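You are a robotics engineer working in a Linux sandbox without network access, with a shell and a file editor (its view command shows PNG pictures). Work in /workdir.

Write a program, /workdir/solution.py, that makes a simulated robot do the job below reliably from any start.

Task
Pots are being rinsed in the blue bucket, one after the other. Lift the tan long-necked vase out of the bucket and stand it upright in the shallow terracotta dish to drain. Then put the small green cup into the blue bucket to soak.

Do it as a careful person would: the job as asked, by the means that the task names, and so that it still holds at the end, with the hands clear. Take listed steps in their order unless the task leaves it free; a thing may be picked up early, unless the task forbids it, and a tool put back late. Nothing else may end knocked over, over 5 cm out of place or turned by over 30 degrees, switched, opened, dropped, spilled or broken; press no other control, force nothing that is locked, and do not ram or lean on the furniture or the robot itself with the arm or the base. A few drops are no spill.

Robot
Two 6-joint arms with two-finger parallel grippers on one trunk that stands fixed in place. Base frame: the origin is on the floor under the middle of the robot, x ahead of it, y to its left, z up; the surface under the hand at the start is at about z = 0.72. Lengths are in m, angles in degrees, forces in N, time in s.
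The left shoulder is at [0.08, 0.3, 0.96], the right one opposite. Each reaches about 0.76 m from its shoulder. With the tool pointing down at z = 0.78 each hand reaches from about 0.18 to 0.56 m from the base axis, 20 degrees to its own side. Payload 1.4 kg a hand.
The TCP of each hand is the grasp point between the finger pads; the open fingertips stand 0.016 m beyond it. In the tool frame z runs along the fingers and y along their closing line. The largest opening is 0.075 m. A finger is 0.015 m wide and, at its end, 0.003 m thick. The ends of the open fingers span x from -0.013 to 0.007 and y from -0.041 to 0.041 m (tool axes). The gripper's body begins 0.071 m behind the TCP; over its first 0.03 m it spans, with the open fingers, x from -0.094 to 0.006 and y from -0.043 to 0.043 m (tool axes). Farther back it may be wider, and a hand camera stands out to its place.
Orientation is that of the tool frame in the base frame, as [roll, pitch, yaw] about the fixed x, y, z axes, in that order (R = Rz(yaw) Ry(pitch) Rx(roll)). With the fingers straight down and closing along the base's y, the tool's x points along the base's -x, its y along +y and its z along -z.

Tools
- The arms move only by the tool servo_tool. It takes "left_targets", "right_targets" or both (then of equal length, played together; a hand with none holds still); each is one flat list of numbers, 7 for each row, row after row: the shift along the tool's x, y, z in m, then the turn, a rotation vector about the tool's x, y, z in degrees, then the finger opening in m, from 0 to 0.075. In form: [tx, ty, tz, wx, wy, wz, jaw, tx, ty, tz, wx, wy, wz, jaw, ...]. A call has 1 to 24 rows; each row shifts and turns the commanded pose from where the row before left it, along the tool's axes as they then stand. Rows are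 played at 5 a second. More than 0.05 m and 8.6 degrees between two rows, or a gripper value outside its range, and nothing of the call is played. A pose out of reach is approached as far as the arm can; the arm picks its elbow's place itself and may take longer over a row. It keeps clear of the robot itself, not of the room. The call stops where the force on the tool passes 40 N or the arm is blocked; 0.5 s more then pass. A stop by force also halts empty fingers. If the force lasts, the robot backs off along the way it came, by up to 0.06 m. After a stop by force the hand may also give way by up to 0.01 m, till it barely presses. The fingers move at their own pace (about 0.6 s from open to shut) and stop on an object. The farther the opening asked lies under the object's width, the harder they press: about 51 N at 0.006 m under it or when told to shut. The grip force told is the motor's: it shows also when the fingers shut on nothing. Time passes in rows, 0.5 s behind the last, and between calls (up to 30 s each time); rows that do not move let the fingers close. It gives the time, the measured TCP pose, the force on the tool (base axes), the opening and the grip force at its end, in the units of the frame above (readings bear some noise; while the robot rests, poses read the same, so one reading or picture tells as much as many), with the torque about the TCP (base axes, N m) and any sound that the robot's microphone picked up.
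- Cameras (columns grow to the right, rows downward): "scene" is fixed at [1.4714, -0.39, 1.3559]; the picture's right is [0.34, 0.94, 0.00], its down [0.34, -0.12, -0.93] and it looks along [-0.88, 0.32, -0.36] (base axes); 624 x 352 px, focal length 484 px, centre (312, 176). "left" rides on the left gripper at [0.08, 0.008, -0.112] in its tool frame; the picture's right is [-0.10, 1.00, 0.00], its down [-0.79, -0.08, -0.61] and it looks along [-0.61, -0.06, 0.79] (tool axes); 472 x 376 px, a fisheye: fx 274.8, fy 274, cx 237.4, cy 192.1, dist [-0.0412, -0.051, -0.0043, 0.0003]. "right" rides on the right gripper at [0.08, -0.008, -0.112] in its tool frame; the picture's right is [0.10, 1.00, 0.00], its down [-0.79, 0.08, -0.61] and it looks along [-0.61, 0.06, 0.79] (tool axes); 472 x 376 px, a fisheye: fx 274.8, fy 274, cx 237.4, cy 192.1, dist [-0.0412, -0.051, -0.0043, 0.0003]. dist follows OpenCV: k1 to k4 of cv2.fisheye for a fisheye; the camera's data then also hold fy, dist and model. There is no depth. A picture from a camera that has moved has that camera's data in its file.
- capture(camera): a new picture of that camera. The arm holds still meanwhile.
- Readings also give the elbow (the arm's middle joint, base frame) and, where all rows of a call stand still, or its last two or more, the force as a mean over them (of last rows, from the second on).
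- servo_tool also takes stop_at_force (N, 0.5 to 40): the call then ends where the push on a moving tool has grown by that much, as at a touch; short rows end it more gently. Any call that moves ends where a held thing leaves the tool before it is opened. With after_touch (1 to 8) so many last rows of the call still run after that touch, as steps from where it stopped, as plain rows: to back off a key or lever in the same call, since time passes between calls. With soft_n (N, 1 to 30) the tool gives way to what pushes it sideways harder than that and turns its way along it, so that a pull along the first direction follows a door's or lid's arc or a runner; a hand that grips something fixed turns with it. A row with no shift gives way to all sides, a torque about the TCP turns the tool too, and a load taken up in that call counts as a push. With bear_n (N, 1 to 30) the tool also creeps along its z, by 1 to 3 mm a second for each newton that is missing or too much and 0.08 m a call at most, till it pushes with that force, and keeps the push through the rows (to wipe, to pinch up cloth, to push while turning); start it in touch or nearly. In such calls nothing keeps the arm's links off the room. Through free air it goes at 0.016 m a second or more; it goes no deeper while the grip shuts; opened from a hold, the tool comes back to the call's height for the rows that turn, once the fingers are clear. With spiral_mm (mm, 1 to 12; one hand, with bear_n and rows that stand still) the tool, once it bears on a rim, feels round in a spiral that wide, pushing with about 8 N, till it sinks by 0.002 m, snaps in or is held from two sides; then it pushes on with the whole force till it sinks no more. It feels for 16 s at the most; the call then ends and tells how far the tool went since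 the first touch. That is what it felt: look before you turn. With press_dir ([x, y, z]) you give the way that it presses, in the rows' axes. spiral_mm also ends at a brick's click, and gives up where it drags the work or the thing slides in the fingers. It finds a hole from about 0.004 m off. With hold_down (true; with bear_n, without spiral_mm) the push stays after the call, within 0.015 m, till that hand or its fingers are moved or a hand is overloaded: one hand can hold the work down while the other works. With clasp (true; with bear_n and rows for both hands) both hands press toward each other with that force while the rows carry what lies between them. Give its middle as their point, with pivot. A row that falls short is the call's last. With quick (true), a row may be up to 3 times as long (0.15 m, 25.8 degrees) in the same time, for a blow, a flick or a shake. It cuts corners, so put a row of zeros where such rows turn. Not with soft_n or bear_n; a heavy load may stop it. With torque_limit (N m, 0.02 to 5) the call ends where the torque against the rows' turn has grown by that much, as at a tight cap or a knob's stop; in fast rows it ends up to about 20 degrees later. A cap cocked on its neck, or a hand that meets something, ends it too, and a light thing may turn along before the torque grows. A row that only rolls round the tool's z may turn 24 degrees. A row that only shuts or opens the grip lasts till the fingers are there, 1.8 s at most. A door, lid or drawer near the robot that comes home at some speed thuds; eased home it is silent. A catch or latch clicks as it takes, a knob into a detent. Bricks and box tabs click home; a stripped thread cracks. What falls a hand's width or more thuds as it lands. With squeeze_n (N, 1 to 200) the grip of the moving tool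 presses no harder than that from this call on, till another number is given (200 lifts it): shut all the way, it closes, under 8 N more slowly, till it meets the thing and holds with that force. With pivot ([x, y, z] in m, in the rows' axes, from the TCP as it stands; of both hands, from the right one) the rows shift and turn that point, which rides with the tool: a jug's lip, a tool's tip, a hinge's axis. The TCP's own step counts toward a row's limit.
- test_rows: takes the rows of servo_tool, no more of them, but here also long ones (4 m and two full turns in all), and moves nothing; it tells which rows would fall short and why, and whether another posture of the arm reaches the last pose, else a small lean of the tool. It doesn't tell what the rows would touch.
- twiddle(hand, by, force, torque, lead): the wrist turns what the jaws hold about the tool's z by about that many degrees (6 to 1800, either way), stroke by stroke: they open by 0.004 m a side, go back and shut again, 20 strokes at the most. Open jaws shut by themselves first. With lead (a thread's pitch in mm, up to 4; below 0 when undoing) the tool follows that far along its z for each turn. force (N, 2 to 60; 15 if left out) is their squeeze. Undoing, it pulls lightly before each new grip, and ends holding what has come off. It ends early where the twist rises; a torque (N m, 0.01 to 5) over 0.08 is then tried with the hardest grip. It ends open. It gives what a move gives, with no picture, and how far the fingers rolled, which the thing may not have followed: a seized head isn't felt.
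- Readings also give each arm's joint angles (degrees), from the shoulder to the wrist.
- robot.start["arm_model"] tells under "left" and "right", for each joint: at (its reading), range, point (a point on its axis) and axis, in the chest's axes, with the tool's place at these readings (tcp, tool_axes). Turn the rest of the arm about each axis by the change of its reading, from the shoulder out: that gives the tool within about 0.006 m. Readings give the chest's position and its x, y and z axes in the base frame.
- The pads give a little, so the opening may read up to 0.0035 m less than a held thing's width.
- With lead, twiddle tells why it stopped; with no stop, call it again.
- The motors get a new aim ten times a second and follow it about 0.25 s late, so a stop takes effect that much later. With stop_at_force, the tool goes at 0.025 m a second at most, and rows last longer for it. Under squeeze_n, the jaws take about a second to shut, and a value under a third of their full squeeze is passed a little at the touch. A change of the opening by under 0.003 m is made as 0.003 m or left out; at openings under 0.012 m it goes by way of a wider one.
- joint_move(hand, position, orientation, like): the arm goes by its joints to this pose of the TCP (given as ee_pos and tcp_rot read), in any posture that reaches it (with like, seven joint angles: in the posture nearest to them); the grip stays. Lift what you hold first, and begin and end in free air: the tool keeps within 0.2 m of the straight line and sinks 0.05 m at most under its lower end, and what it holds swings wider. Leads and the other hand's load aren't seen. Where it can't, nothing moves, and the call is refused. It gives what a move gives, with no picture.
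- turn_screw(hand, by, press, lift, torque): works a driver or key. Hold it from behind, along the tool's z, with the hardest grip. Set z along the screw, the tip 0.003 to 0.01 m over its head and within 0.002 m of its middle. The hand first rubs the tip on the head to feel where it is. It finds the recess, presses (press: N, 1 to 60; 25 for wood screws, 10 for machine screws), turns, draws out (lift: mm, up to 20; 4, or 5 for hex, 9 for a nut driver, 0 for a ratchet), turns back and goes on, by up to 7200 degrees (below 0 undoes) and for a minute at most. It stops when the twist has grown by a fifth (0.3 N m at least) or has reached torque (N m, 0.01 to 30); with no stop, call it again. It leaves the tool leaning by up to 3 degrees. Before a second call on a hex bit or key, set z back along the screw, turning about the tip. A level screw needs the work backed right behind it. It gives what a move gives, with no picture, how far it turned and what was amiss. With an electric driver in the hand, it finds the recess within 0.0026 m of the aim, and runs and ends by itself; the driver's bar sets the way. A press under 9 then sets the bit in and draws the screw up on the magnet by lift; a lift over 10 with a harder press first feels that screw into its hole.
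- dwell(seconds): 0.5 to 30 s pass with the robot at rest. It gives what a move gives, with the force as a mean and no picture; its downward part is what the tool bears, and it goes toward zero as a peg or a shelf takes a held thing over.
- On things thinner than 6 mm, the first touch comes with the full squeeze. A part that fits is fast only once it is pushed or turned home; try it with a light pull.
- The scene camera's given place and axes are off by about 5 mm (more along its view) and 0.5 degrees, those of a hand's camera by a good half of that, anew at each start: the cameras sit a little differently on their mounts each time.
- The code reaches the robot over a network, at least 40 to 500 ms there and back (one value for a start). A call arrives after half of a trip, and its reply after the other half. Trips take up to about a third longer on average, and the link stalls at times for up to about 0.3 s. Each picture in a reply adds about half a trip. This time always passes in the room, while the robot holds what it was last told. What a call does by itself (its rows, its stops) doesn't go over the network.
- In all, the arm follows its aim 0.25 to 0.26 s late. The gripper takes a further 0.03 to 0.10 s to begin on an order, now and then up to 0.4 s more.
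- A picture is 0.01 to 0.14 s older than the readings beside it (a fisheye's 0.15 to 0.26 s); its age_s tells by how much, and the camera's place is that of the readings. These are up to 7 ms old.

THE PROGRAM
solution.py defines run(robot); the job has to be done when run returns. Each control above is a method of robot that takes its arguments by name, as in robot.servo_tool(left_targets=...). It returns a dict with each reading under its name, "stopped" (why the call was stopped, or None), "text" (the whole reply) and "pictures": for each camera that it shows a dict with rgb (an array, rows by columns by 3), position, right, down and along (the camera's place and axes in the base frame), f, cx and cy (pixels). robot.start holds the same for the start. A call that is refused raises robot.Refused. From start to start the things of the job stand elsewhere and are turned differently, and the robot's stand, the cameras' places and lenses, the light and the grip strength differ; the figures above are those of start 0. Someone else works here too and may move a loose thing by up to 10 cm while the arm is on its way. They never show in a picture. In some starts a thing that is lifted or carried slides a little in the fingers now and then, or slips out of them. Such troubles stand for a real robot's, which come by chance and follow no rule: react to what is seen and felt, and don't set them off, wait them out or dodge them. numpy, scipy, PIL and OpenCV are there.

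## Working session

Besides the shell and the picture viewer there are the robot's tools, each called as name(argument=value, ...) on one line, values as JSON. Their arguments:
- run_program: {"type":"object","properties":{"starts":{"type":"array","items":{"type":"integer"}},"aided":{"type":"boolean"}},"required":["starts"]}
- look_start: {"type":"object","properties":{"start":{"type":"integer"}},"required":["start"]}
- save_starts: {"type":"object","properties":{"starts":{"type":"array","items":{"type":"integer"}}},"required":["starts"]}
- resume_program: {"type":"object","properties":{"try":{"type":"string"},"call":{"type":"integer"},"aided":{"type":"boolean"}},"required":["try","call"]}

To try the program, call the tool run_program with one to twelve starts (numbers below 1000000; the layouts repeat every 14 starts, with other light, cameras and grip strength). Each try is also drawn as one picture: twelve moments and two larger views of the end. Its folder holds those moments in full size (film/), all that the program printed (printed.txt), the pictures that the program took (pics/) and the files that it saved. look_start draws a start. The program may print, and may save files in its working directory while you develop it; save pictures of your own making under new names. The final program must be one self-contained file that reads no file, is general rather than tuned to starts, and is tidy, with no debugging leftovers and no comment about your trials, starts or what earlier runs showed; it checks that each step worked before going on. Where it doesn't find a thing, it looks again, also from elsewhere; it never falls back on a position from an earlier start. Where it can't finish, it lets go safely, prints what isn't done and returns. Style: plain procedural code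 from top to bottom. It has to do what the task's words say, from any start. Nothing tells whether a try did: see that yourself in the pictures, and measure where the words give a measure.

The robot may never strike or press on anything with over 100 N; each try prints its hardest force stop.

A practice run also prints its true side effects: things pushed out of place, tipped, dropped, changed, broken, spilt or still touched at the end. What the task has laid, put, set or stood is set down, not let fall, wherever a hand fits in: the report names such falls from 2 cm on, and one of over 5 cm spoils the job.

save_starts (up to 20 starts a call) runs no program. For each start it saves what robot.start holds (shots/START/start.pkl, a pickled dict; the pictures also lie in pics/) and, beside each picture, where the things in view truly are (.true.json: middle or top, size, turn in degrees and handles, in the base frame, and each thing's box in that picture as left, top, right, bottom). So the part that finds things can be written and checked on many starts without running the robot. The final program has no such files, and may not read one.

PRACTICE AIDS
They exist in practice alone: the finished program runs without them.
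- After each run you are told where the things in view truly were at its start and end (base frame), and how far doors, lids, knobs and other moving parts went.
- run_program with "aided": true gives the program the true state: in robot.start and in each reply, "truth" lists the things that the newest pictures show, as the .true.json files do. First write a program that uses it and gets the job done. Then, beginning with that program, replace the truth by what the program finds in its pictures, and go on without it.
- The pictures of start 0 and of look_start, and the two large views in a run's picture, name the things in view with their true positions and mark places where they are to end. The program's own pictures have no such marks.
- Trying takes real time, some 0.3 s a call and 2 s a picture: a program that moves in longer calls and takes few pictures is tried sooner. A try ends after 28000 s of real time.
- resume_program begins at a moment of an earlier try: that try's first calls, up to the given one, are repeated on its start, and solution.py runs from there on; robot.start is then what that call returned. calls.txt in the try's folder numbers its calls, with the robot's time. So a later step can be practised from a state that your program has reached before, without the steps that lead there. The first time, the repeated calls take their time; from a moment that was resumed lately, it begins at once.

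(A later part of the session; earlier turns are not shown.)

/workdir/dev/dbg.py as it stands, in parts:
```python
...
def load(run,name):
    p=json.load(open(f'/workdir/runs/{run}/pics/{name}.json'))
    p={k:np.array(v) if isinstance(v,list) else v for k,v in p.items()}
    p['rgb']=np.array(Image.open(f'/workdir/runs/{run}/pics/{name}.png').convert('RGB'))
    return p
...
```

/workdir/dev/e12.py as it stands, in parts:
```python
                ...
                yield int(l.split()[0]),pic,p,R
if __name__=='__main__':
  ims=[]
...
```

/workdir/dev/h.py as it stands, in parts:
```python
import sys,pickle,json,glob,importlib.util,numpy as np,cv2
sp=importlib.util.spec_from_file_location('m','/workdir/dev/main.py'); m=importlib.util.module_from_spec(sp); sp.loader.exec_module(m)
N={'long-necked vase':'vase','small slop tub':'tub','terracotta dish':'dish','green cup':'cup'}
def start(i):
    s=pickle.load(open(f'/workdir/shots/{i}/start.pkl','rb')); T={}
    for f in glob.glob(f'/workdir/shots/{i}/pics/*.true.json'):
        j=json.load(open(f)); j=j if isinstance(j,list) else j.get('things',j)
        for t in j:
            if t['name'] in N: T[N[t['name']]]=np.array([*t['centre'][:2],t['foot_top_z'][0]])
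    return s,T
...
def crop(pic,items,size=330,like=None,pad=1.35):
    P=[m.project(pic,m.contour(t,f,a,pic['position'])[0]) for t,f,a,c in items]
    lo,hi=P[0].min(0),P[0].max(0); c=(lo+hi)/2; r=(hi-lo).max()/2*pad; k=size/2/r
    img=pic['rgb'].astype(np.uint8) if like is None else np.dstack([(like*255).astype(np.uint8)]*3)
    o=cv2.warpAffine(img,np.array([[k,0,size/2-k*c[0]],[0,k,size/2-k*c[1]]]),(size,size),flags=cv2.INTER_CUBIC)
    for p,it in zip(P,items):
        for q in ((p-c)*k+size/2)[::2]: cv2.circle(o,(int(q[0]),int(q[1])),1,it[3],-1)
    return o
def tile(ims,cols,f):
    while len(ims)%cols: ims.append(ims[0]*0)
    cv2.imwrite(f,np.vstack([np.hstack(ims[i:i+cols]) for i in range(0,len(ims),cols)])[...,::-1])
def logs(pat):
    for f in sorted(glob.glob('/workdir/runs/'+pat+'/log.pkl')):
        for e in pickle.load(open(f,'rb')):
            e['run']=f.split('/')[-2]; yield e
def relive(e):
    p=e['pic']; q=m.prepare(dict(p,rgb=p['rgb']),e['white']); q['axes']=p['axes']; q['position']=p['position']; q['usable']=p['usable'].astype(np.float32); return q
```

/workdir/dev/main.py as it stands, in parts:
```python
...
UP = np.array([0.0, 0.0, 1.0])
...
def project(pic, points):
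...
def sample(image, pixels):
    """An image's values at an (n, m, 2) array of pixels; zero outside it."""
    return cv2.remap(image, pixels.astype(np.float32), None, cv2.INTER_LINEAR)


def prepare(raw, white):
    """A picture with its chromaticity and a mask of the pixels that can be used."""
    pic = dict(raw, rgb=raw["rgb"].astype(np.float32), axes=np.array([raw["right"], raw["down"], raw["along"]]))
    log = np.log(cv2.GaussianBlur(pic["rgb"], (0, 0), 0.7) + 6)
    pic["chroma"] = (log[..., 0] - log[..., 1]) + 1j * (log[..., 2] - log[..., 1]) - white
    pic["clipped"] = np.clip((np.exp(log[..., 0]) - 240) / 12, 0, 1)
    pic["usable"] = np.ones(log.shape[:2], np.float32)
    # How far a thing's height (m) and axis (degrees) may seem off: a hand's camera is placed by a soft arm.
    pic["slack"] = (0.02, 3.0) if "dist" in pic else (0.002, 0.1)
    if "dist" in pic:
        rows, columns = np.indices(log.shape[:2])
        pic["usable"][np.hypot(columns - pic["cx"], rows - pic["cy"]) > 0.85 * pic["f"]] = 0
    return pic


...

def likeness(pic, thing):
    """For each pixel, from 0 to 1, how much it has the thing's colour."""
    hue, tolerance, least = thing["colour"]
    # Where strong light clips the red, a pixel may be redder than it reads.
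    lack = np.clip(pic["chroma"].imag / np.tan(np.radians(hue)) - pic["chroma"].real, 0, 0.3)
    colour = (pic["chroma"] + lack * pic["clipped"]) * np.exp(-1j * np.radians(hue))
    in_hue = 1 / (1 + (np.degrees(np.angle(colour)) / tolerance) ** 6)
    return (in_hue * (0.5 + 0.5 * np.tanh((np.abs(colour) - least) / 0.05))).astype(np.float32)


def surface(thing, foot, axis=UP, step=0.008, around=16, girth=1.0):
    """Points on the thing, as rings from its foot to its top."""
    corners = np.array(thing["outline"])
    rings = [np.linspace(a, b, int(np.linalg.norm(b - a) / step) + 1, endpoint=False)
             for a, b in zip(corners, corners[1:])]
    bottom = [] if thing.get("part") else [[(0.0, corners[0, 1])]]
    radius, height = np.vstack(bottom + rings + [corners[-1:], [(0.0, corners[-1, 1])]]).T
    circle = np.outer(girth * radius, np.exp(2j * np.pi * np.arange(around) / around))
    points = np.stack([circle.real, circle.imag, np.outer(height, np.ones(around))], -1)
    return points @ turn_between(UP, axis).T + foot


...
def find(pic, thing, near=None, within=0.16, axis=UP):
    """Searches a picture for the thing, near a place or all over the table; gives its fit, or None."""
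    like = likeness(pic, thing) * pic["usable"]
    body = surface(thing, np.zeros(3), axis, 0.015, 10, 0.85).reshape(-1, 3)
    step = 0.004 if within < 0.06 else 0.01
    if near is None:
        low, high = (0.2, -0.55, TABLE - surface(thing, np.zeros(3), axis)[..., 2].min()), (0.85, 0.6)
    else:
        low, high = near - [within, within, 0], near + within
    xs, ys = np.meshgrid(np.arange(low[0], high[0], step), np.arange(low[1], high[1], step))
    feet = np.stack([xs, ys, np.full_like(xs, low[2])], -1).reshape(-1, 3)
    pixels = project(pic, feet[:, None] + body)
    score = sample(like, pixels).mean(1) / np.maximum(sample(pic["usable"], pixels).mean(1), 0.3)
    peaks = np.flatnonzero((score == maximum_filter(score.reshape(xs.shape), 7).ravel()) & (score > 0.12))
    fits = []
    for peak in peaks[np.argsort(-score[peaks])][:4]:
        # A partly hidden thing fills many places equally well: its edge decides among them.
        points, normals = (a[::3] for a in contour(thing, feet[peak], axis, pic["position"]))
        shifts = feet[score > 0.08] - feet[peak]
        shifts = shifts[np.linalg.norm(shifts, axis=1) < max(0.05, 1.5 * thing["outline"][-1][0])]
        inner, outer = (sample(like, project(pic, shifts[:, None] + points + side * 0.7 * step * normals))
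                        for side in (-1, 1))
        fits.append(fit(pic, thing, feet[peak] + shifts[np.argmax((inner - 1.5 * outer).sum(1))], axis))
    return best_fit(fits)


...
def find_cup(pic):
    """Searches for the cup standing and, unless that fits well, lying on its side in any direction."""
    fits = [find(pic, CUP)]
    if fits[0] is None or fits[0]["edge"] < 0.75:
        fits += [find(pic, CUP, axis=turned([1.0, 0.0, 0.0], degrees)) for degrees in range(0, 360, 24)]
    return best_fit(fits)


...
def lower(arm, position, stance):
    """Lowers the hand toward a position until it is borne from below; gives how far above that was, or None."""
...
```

View /workdir/dev/z.png

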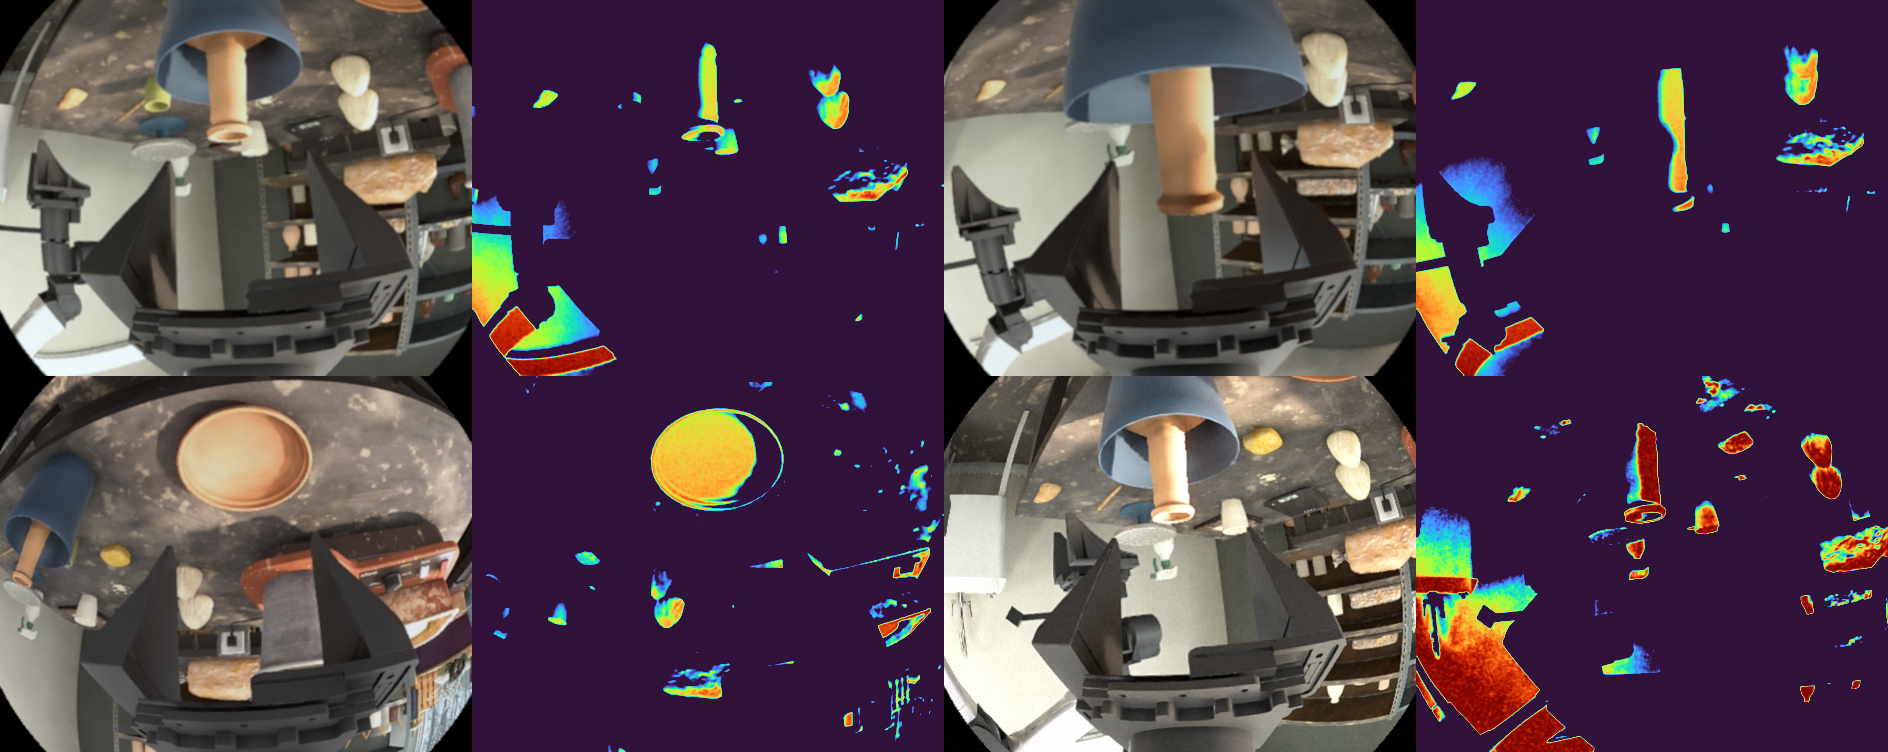

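```bash
cd /workdir && ls runs/*/log.pkl | wc -l && du -sh runs && nproc && free -g | head -2 && python3 - <<'E'
import sys; sys.path.insert(0,'dev')
from h import *
s,T=start(0)
print(s['arm_model']['left']['range'])
import collections
c=collections.Counter((e['run'][:3],e['fn']) for e in logs('0[0-9][0-9]_*'))
print(c)
E
```

```text
61
3.0G	runs
2
               total        used        free      shared  buff/cache   available
Mem:               3           0           3           0           0           3
[[-148.0, 173.0], [-88.0, 118.0], [0.0, 0.0], [2.0, 175.0], [-88.0, 88.0], [2.0, 178.0], [-118.0, 118.0]]Traceback (most recent call last):
  File "<stdin>", line 6, in <module>
    self.update(iterable, **kwds)
    ~~~~~~~~~~~^^^^^^^^^^^^^^^^^^
    _count_elements(self, iterable)
    ~~~~~~~~~~~~~~~^^^^^^^^^^^^^^^^
  File "<stdin>", line 6, in <genexpr>
KeyError: 'fn'
```

```bash
cd /workdir && df -h . | tail -1 && python3 - <<'E'
import sys; sys.path.insert(0,'dev')
from h import *
import collections
c=collections.Counter((e['run'][:3],e.get('fn'),'white' in e) for e in logs('0[0-9][0-9]_*'))
print(c)
E
```

```text
/dev/vda        252G  4.4G   77G   6% /
Counter({('037', 'find', True): 507, ('011', 'find', True): 369, ('018', 'find', True): 296, ('008', 'find', True): 292, ('007', 'find', True): 141, ('010', 'find', True): 77, ('019', 'find', True): 52, ('008', 'fit', True): 46, ('003', None, False): 30, ('011', 'find_cup', True): 30, ('018', 'find_cup', True): 26, ('007', 'fit', True): 25, ('037', 'find_cup', True): 23, ('006', 'find', True): 22, ('002', None, False): 11, ('019', 'find_cup', True): 6, ('006', 'fit', True): 4})
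```

```bash
cd /workdir && cat > dev/mkset.py <<'E'
import sys,os,collections; sys.path.insert(0,'/workdir/dev')
from h import *
os.makedirs('/workdir/dev/set',exist_ok=True)
for pat in sys.argv[1:]:
  for d in sorted(glob.glob('/workdir/runs/'+pat)):
    if not os.path.exists(d+'/log.pkl'): continue
    run=d.split('/')[-1]; c=collections.Counter(); keep=[]
    for e in logs(run):
        if e['fn'] not in('find','find_cup'): continue
        k=(e['thing'],e['cam'],e['chain']); c[k]+=1
        if c[k]<=(1 if e['cam']=='scene' else 4): keep.append(e)
    pickle.dump(keep,open('/workdir/dev/set/%s.pkl'%run,'wb'))
E
python3 dev/mkset.py '010*' '011*' '018*' '019*' '037*' && ls dev/set | wc -l && cat > dev/bench.py <<'E'
import sys,time,os; sys.path.insert(0,'/workdir/dev')
os.environ['OMP_NUM_THREADS']='1'; os.environ['OPENBLAS_NUM_THREADS']='1'
from h import *
from multiprocessing import Pool
cv2.setNumThreads(1)
def one(f):
    out={}
    for i,e in enumerate(pickle.load(open(f,'rb'))):
        if len(sys.argv)>2 and e['thing'] not in sys.argv[2].split(','): continue
        p=relive(e); th=getattr(m,e['thing']); a,k=e['args']; t0=time.time()
        r=m.find_cup(p) if e['fn']=='find_cup' else m.find(p,th,*a,**k)
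        t=e['truth'].get({'BUCKET':'tub','NECK':'vase'}.get(e['thing'],e['thing'].lower()))
        err=(r['foot']+r['axis']*th['outline'][-1][1]/2-t[0])*1000 if r and t else None
        out[(e['run'],i)]=dict(n=e['n'],thing=e['thing'],cam=e['cam'],chain=e['chain'],r=r,err=err,dt=time.time()-t0,tilt=t and t[1])
    return out
if __name__=='__main__':
    R={}
    with Pool(2) as P:
        for o in P.imap(one,sorted(glob.glob('/workdir/dev/set/*.pkl'))): R.update(o)
    pickle.dump(R,open('/workdir/dev/bench_%s.pkl'%sys.argv[1],'wb'))
    print(len(R),'mean dt',np.mean([v['dt'] for v in R.values()]))
E
cat > dev/cmp.py <<'E'
import sys,pickle,numpy as np,collections
A,B=(pickle.load(open('/workdir/dev/bench_%s.pkl'%a,'rb')) for a in sys.argv[1:3])
def s(v):
    r=v['r']; return 'NONE' if not r else 'e%.2f f%.2f d%4.1f %s'%(r['edge'],r['fill'],r['doubt']*1000,'' if v['err'] is None else v['err'].round().astype(int))
G=collections.defaultdict(list); thr=float(sys.argv[3]) if len(sys.argv)>3 else 0.15
for k in B:
    if k not in A: continue
    a,b=A[k],B[k]; ea,eb=(v['r']['edge'] if v['r'] else 0 for v in (a,b))
    G[(a['thing'],a['cam']=='scene')].append((ea,eb))
    if abs(ea-eb)>thr or (a['r'] and b['r'] and np.linalg.norm(a['r']['foot']-b['r']['foot'])>0.012):
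        print(k[0][:3]+k[0][9:],k[1],a['thing'],a['cam'],a['chain'][-22:],'|',s(a),'->',s(b))
for k,v in sorted(G.items()):
    v=np.array(v); print(k,len(v),'mean',v.mean(0).round(3),'none',(v==0).sum(0),'<0.6',((v>0)&(v<0.6)).sum(0))
E
time python3 dev/bench.py v4
```

```text
40
864 mean dt 0.2872032244448309
real	2m12.499s
user	4m0.553s
sys	0m13.134s
```

```bash
cd /workdir && python3 - <<'E'
s=open('dev/main.py').read()
old=s[s.index("        shifts = feet[score > 0.08] - feet[peak]\n"):s.index("        inner, outer = (sample(like, project(pic, shifts")]
new='''        shifts = feet[score > 0.08] - feet[peak]
        shifts = shifts[np.linalg.norm(shifts, axis=1) < max(0.05, 1.5 * thing["outline"][-1][0])]
        shifts = np.vstack([shifts + rise * step * UP for rise in range(-most_rise, most_rise + 1)])
'''
s=s.replace(old,new)
s=s.replace('''    step = 0.004 if within < 0.06 else 0.01
''','''    step = 0.004 if within < 0.06 else 0.01
    most_rise = round(pic["slack"][0] / step - 0.01)
''')
open('dev/main.py','w').write(s)
E
time python3 dev/bench.py v5a && python3 dev/cmp.py v4 v5a
```

```text
864 mean dt 0.3284390259672094
01122 5 NECK left p_vase/grasp/find_vase | e0.52 f0.99 d 6.4 [-12  -6   1] -> e0.84 f0.97 d 5.2 [-12  -6  16]
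01122 7 BUCKET left p_vase/grasp/find_vase | e0.52 f1.00 d 3.0 [-13  -8   2] -> e0.83 f0.89 d 1.2 [-14  -7  18]
01122 8 NECK left p_vase/grasp/find_vase | NONE -> e0.97 f1.00 d 3.0 [-13  -8  16]
01122 9 VASE left p_vase/grasp/find_vase | NONE -> e0.50 f0.41 d 4.4 [-12  -8  16]
01122 11 NECK left p_vase/grasp/find_vase | e0.50 f0.98 d 6.7 [-14  -4   0] -> e0.98 f0.97 d 5.2 [-12  -7  15]
01122 16 BUCKET left p_vase/grasp/find_vase | e0.55 f0.99 d 2.6 [-15  -5   4] -> e0.73 f0.89 d 1.8 [-15  -5  17]
01122 18 BUCKET left p_vase/grasp/find_vase | e0.58 f0.98 d 2.5 [-14  -6   5] -> e0.73 f0.89 d 1.8 [-15  -5  18]
01127 15 CUP right grasp_cup/grasp | e0.65 f0.96 d 2.3 [ 6  1 -4] -> e0.98 f0.97 d 1.2 [ 4 -2 -1]
01127 16 CUP right grasp_cup/find_cup | e0.95 f1.00 d 7.0 [  0  -5 -10] -> e0.89 f1.00 d 6.8 [-6 -6  1]
01131 17 BUCKET right sink_cup/enter_bucket | e0.47 f0.89 d 4.1 [ 4 23 17] -> e0.67 f0.89 d 2.6 [ 2 17 21]
01822 5 NECK left p_vase/grasp/find_vase | e0.51 f0.98 d 6.7 [-13  -6   1] -> e0.91 f0.97 d 5.1 [-12  -7  16]
01822 6 NECK left p_vase/grasp/find_vase | e0.37 f0.81 d 5.2 [-18  -2   0] -> e0.98 f0.99 d 3.5 [-13  -6  16]
01822 7 NECK left p_vase/grasp/find_vase | NONE -> e0.91 f0.81 d 2.6 [-12  -8  15]
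01822 8 BUCKET left p_vase/grasp/find_vase | NONE -> e0.92 f1.00 d 1.1 [-12  -7  18]
01837 17 BUCKET left locate/find_vase | NONE -> e0.36 f0.75 d 3.8 [-18  51  17]
03740 6 NECK left p_vase/grasp/find_vase | e0.37 f0.99 d 7.8 [ 39 -44  -2] -> e0.78 f0.97 d 5.5 [ 22 -25  19]
03740 9 NECK left p_vase/grasp/find_vase | e0.47 f0.99 d 7.2 [ 39 -44  -2] -> e0.72 f0.97 d 6.4 [ 29 -32  21]
03742 8 NECK left p_vase/grasp/find_vase | e0.51 f0.99 d 6.6 [-2 -1  3] -> e0.86 f0.98 d 5.1 [ 1 -3 18]
03742 9 NECK left p_vase/grasp/find_vase | e0.41 f0.91 d 5.3 [-8 -1  3] -> e0.99 f0.99 d 3.8 [-3 -6 19]
03742 10 NECK left p_vase/grasp/find_vase | NONE -> e1.03 f0.99 d 2.2 [-5 -8 17]
03742 11 BUCKET left p_vase/grasp/find_vase | NONE -> e0.71 f0.90 d 1.3 [-7 -7 19]
03743 13 CUP right grasp_cup/find_cup | e0.86 f1.00 d 7.6 [ 1 10 -6] -> e0.89 f1.00 d 6.9 [ 13  13 -16]
03747 11 NECK left p_vase/grasp/find_vase | e0.34 f0.99 d12.0 [ 58 -90   3] -> e0.82 f0.83 d 2.9 [  2 -19   8]
03747 17 VASE left p_vase/grasp/find_vase | e0.34 f0.65 d 8.7 [ 106 -171  -44] -> e0.42 f0.46 d 6.6 [  5 -30   7]
03747 19 VASE left p_vase/grasp/find_vase | e0.35 f0.66 d 8.6 [ 117 -182  -44] -> NONE
03748 11 NECK left locate/find_vase | NONE -> e0.45 f0.81 d11.6 [ -2  31 -22]
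03750 5 NECK left p_vase/grasp/find_vase | e0.50 f1.00 d 5.8 [ -6 -11   0] -> e0.82 f0.99 d 4.4 [ -4 -12  18]
03750 6 NECK left p_vase/grasp/find_vase | e0.42 f0.87 d 5.0 [-13  -7   4] -> e1.00 f0.99 d 3.4 [ -8 -10  20]
03750 7 NECK left p_vase/grasp/find_vase | NONE -> e1.15 f0.92 d 2.1 [ -6 -10  19]
03750 12 BUCKET left p_vase/grasp/find_vase | e0.52 f0.98 d 5.4 [  28 -133   20] -> e0.58 f0.98 d 4.6 [  21 -110   20]
03750 15 BUCKET left p_vase/grasp/find_vase | e0.57 f0.98 d 8.7 [  29 -127   19] -> e0.63 f0.90 d 2.3 [ -8 -15  22]
('BUCKET', False) 158 mean [0.757 0.777] none [10  7] <0.6 [9 4]
('BUCKET', True) 71 mean [0.832 0.832] none [0 0] <0.6 [1 1]
('CUP', False) 151 mean [0.863 0.865] none [10 10] <0.6 [0 0]
('CUP', True) 31 mean [0.87 0.87] none [0 0] <0.6 [0 0]
('DISH', False) 101 mean [0.942 0.942] none [4 4] <0.6 [0 0]
('DISH', True) 111 mean [0.747 0.747] none [4 4] <0.6 [11 11]
('NECK', False) 169 mean [0.813 0.869] none [18 13] <0.6 [14  4]
('NECK', True) 40 mean [0.917 0.917] none [0 0] <0.6 [2 2]
('VASE', False) 30 mean [0.023 0.03 ] none [28 28] <0.6 [2 2]
('VASE', True) 2 mean [0.173 0.173] none [1 1] <0.6 [1 1]
real	2m30.662s
user	4m32.970s
sys	0m14.285s
```

```bash
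cd /workdir && python3 - <<'E'
s=open('dev/main.py').read()
s=s.replace('''    pic["clipped"] = np.clip((np.exp(log[..., 0]) - 240) / 12, 0, 1)
''','''    pic["glare"] = np.clip((log[..., 0] - log[..., 0].max() + 0.15) / 0.05, 0, 1)
''')
old=s[s.index("def likeness("):s.index("def surface(")]
new='''def likeness(pic, thing):
    """For each pixel, from 0 to 1, how much it has the thing's colour."""
    hue, tolerance, least = thing["colour"]
    # Glare clips the red first, so that a pixel may be redder than it reads.
    lack = np.clip(pic["chroma"].imag / np.tan(np.radians(hue)) - pic["chroma"].real, 0, 0.3) * pic["glare"]
    colour = (pic["chroma"] + lack) * np.exp(-1j * np.radians(hue))
    in_hue = 1 / (1 + (np.degrees(np.angle(colour)) / tolerance) ** 6)
    like = (in_hue * (0.5 + 0.5 * np.tanh((np.abs(colour) - least) / 0.05))).astype(np.float32)
    # Then it bleaches the colour altogether: glare that adjoins such pixels belongs to the thing too.
    bleached = like * (lack > 0.06)
    for _ in range(20):
        bleached = np.minimum(cv2.dilate(bleached, None), pic["glare"])
    return np.maximum(like, bleached)


'''
s=s.replace(old,new)
open('dev/main.py','w').write(s)
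E
cat > dev/f6.py <<'E'
import sys; sys.path.insert(0,'/workdir/dev')
from h import *
ims=[]
for a in sys.argv[1:]:
    run,i=a.split(':'); run=run[:3]+'_start'+run[3:]
    e=pickle.load(open('/workdir/dev/set/%s.pkl'%run,'rb'))[int(i)]
    p=relive(e); th=getattr(m,e['thing']); l=m.likeness(p,th)*(0.3+0.7*p['usable'])
    r=m.find_cup(p) if e['fn']=='find_cup' else m.find(p,th,*e['args'][0],**e['args'][1])
    rr=r or e['res']
    if rr: it=[(th,rr['foot'],rr['axis'],(0,255,0) if r else (255,0,0))]; pad=2.0 if th is m.NECK else 1.5; A=crop(p,it,300,pad=pad); B=crop(p,it,300,like=l,pad=pad)
    else: A=cv2.resize(p['rgb'].astype(np.uint8),(300,300),interpolation=cv2.INTER_AREA); B=cv2.resize(np.dstack([(l*255).astype(np.uint8)]*3),(300,300),interpolation=cv2.INTER_AREA)
    cv2.putText(B,'%s %s'%(a,'e%.2f'%r['edge'] if r else 'NONE'),(5,15),0,0.5,(255,0,0),1); ims+=[A,B]
tile(ims,6,'/workdir/dev/z.png')
E
time python3 dev/bench.py v5b && python3 dev/cmp.py v5a v5b 0.12
```

```text
864 mean dt 0.33283259250499586
01121 9 NECK left vase_in_dish/find_vase | e0.87 f0.98 d 6.3 [-12   0   7] -> e0.72 f0.99 d 6.6 [-11   0   9]
01122 11 NECK left p_vase/grasp/find_vase | e0.98 f0.97 d 5.2 [-12  -7  15] -> e0.86 f0.98 d 5.2 [-12  -7  15]
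01122 19 VASE left p_vase/grasp/find_vase | NONE -> e0.51 f0.43 d 9.4 [ -5 117 -19]
01123 9 NECK left vase_in_dish/find_vase | e0.93 f0.98 d 5.9 [-14   0  -4] -> e0.57 f0.98 d 8.0 [ 1 -5 16]
01126 6 NECK left p_vase/grasp/find_vase | e0.97 f0.98 d 4.9 [-6 -8 13] -> e0.75 f0.99 d 6.6 [-4 -9 13]
01127 9 NECK left vase_in_dish/find_vase | e0.98 f0.99 d 6.1 [-7  3 -3] -> e0.72 f1.00 d 7.7 [-5  2 -2]
01129 3 DISH left  | e0.87 f0.90 d 3.8 [-5 -9 -4] -> e1.00 f0.99 d 3.3 [-12  -6   4]
01129 9 NECK left vase_in_dish/find_vase | e0.74 f0.85 d10.0 [  3  -4 -10] -> e0.78 f0.95 d 7.3 [-17  -6   3]
01129 10 DISH left vase_in_dish | e0.91 f0.98 d 3.9 [ -5 -12  -8] -> e0.97 f0.99 d 3.6 [-14 -10   2]
01822 13 NECK left vase_in_dish/find_vase | e0.92 f0.96 d 6.3 [-10  -2  10] -> e0.78 f0.98 d 6.4 [-13  -1  14]
01823 9 NECK left vase_in_dish/find_vase | e0.94 f0.98 d 6.3 [-14  -1  -4] -> e0.61 f0.99 d 8.9 [-17   0  -1]
01832 9 NECK left vase_in_dish/find_vase | e0.99 f0.97 d 5.8 [-6  6  8] -> e0.83 f0.99 d 6.5 [-7  6  8]
01833 3 DISH left  | e0.84 f1.00 d 3.7 [15 -8  1] -> e0.95 f1.00 d 3.8 [ 7 -1  9]
01833 10 DISH left vase_in_dish | e0.85 f1.00 d 4.1 [  6 -12   0] -> e1.01 f1.00 d 3.6 [ 0 -6  7]
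01834 5 NECK left p_vase/grasp/find_vase | e0.93 f0.91 d 6.1 [-1  3 -3] -> e0.75 f0.96 d 6.5 [-1  3 -3]
01834 10 DISH left vase_in_dish | e0.78 f1.00 d 4.5 [-2  0 -9] -> e0.96 f0.99 d 3.9 [-7  1  0]
03740 2 NECK scene locate/find_vase | e0.60 f0.66 d 6.0 [ 0  0 -1] -> e0.87 f0.97 d 5.6 [-1  3 -1]
03740 5 NECK left p_vase/grasp/find_vase | e0.53 f0.63 d11.3 [ 10 -17   3] -> e0.75 f0.94 d 5.5 [-7 -3 11]
03740 6 NECK left p_vase/grasp/find_vase | e0.78 f0.97 d 5.5 [ 22 -25  19] -> e0.99 f1.00 d 2.9 [-6 -4 11]
03740 8 NECK left p_vase/grasp/find_vase | e0.55 f0.63 d11.5 [  9 -15   3] -> e0.78 f0.95 d 5.8 [-5 -3 10]
03740 9 NECK left p_vase/grasp/find_vase | e0.72 f0.97 d 6.4 [ 29 -32  21] -> e0.99 f1.00 d 2.9 [-7 -4 11]
03742 3 DISH left  | NONE -> e0.90 f0.99 d 3.8 [13  5 17]
03742 4 DISH left  | NONE -> e0.92 f0.99 d 3.8 [13  5 17]
03742 5 DISH left  | NONE -> e0.90 f0.99 d 3.9 [13  5 17]
03742 6 DISH left  | NONE -> e0.92 f0.99 d 3.8 [13  6 17]
03747 2 NECK scene locate/find_vase | e0.58 f0.65 d 7.0 [ 5 -4  0] -> e0.94 f0.95 d 6.5 [ 8 -3  0]
03747 3 DISH left  | e0.85 f0.88 d 4.3 [19 -9  1] -> e1.00 f1.00 d 3.5 [13 -5  4]
03747 5 NECK left p_vase/grasp/find_vase | NONE -> e1.00 f0.99 d 5.6 [  0 -17  11]
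03747 7 NECK left p_vase/grasp/find_vase | NONE -> e1.00 f0.99 d 5.5 [  0 -17  11]
03747 8 VASE left p_vase/grasp/find_vase | NONE -> e0.69 f0.66 d 3.4 [  2 -21  10]
03747 9 DISH left  | e0.83 f0.89 d 4.3 [ 14 -19   1] -> e0.98 f1.00 d 3.6 [  9 -14   5]
03747 10 NECK left p_vase/grasp/find_vase | e0.52 f0.63 d10.4 [ 23 -48   0] -> e1.00 f0.98 d 5.3 [ -2 -19  11]
03747 11 NECK left p_vase/grasp/find_vase | e0.82 f0.83 d 2.9 [  2 -19   8] -> e0.97 f0.99 d 2.5 [  2 -20   9]
03747 13 DISH left  | e0.87 f0.90 d 4.4 [ 12 -24   2] -> e1.00 f1.00 d 3.7 [  7 -19   5]
03747 15 VASE left p_vase/grasp/find_vase | NONE -> e0.70 f0.66 d 3.3 [  0 -23  10]
03747 17 VASE left p_vase/grasp/find_vase | e0.42 f0.46 d 6.6 [  5 -30   7] -> e0.70 f0.67 d 3.4 [  1 -24  10]
03747 19 VASE left p_vase/grasp/find_vase | NONE -> e0.68 f0.65 d 3.3 [  0 -23  10]
03748 5 NECK left p_vase/grasp/find_vase | e0.90 f0.97 d 5.8 [-5  2 -4] -> e0.51 f0.82 d 5.3 [-43  33  15]
03749 9 NECK left vase_in_dish/find_vase | e0.97 f1.00 d 6.4 [-10   4   5] -> e0.81 f0.99 d 6.5 [-8  3  6]
('BUCKET', False) 158 mean [0.777 0.777] none [7 7] <0.6 [4 4]
('BUCKET', True) 71 mean [0.832 0.832] none [0 0] <0.6 [1 1]
('CUP', False) 151 mean [0.865 0.865] none [10 10] <0.6 [0 0]
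('CUP', True) 31 mean [0.87 0.87] none [0 0] <0.6 [0 0]
('DISH', False) 101 mean [0.942 0.997] none [4 0] <0.6 [0 0]
('DISH', True) 111 mean [0.747 0.744] none [4 4] <0.6 [11 12]
('NECK', False) 169 mean [0.869 0.875] none [13 11] <0.6 [4 3]
('NECK', True) 40 mean [0.917 0.934] none [0 0] <0.6 [2 1]
('VASE', False) 30 mean [0.03  0.126] none [28 24] <0.6 [2 2]
('VASE', True) 2 mean [0.173 0.173] none [1 1] <0.6 [1 1]
real	2m32.400s
user	4m39.420s
sys	0m13.837s
```

```bash
cd /workdir && python3 dev/f6.py 01123:9 01126:6 01127:9 01823:9 01834:5 03748:5 03740:5 03740:6 03747:5 01129:9 03740:2 01822:13
```

```text
(no output)
```

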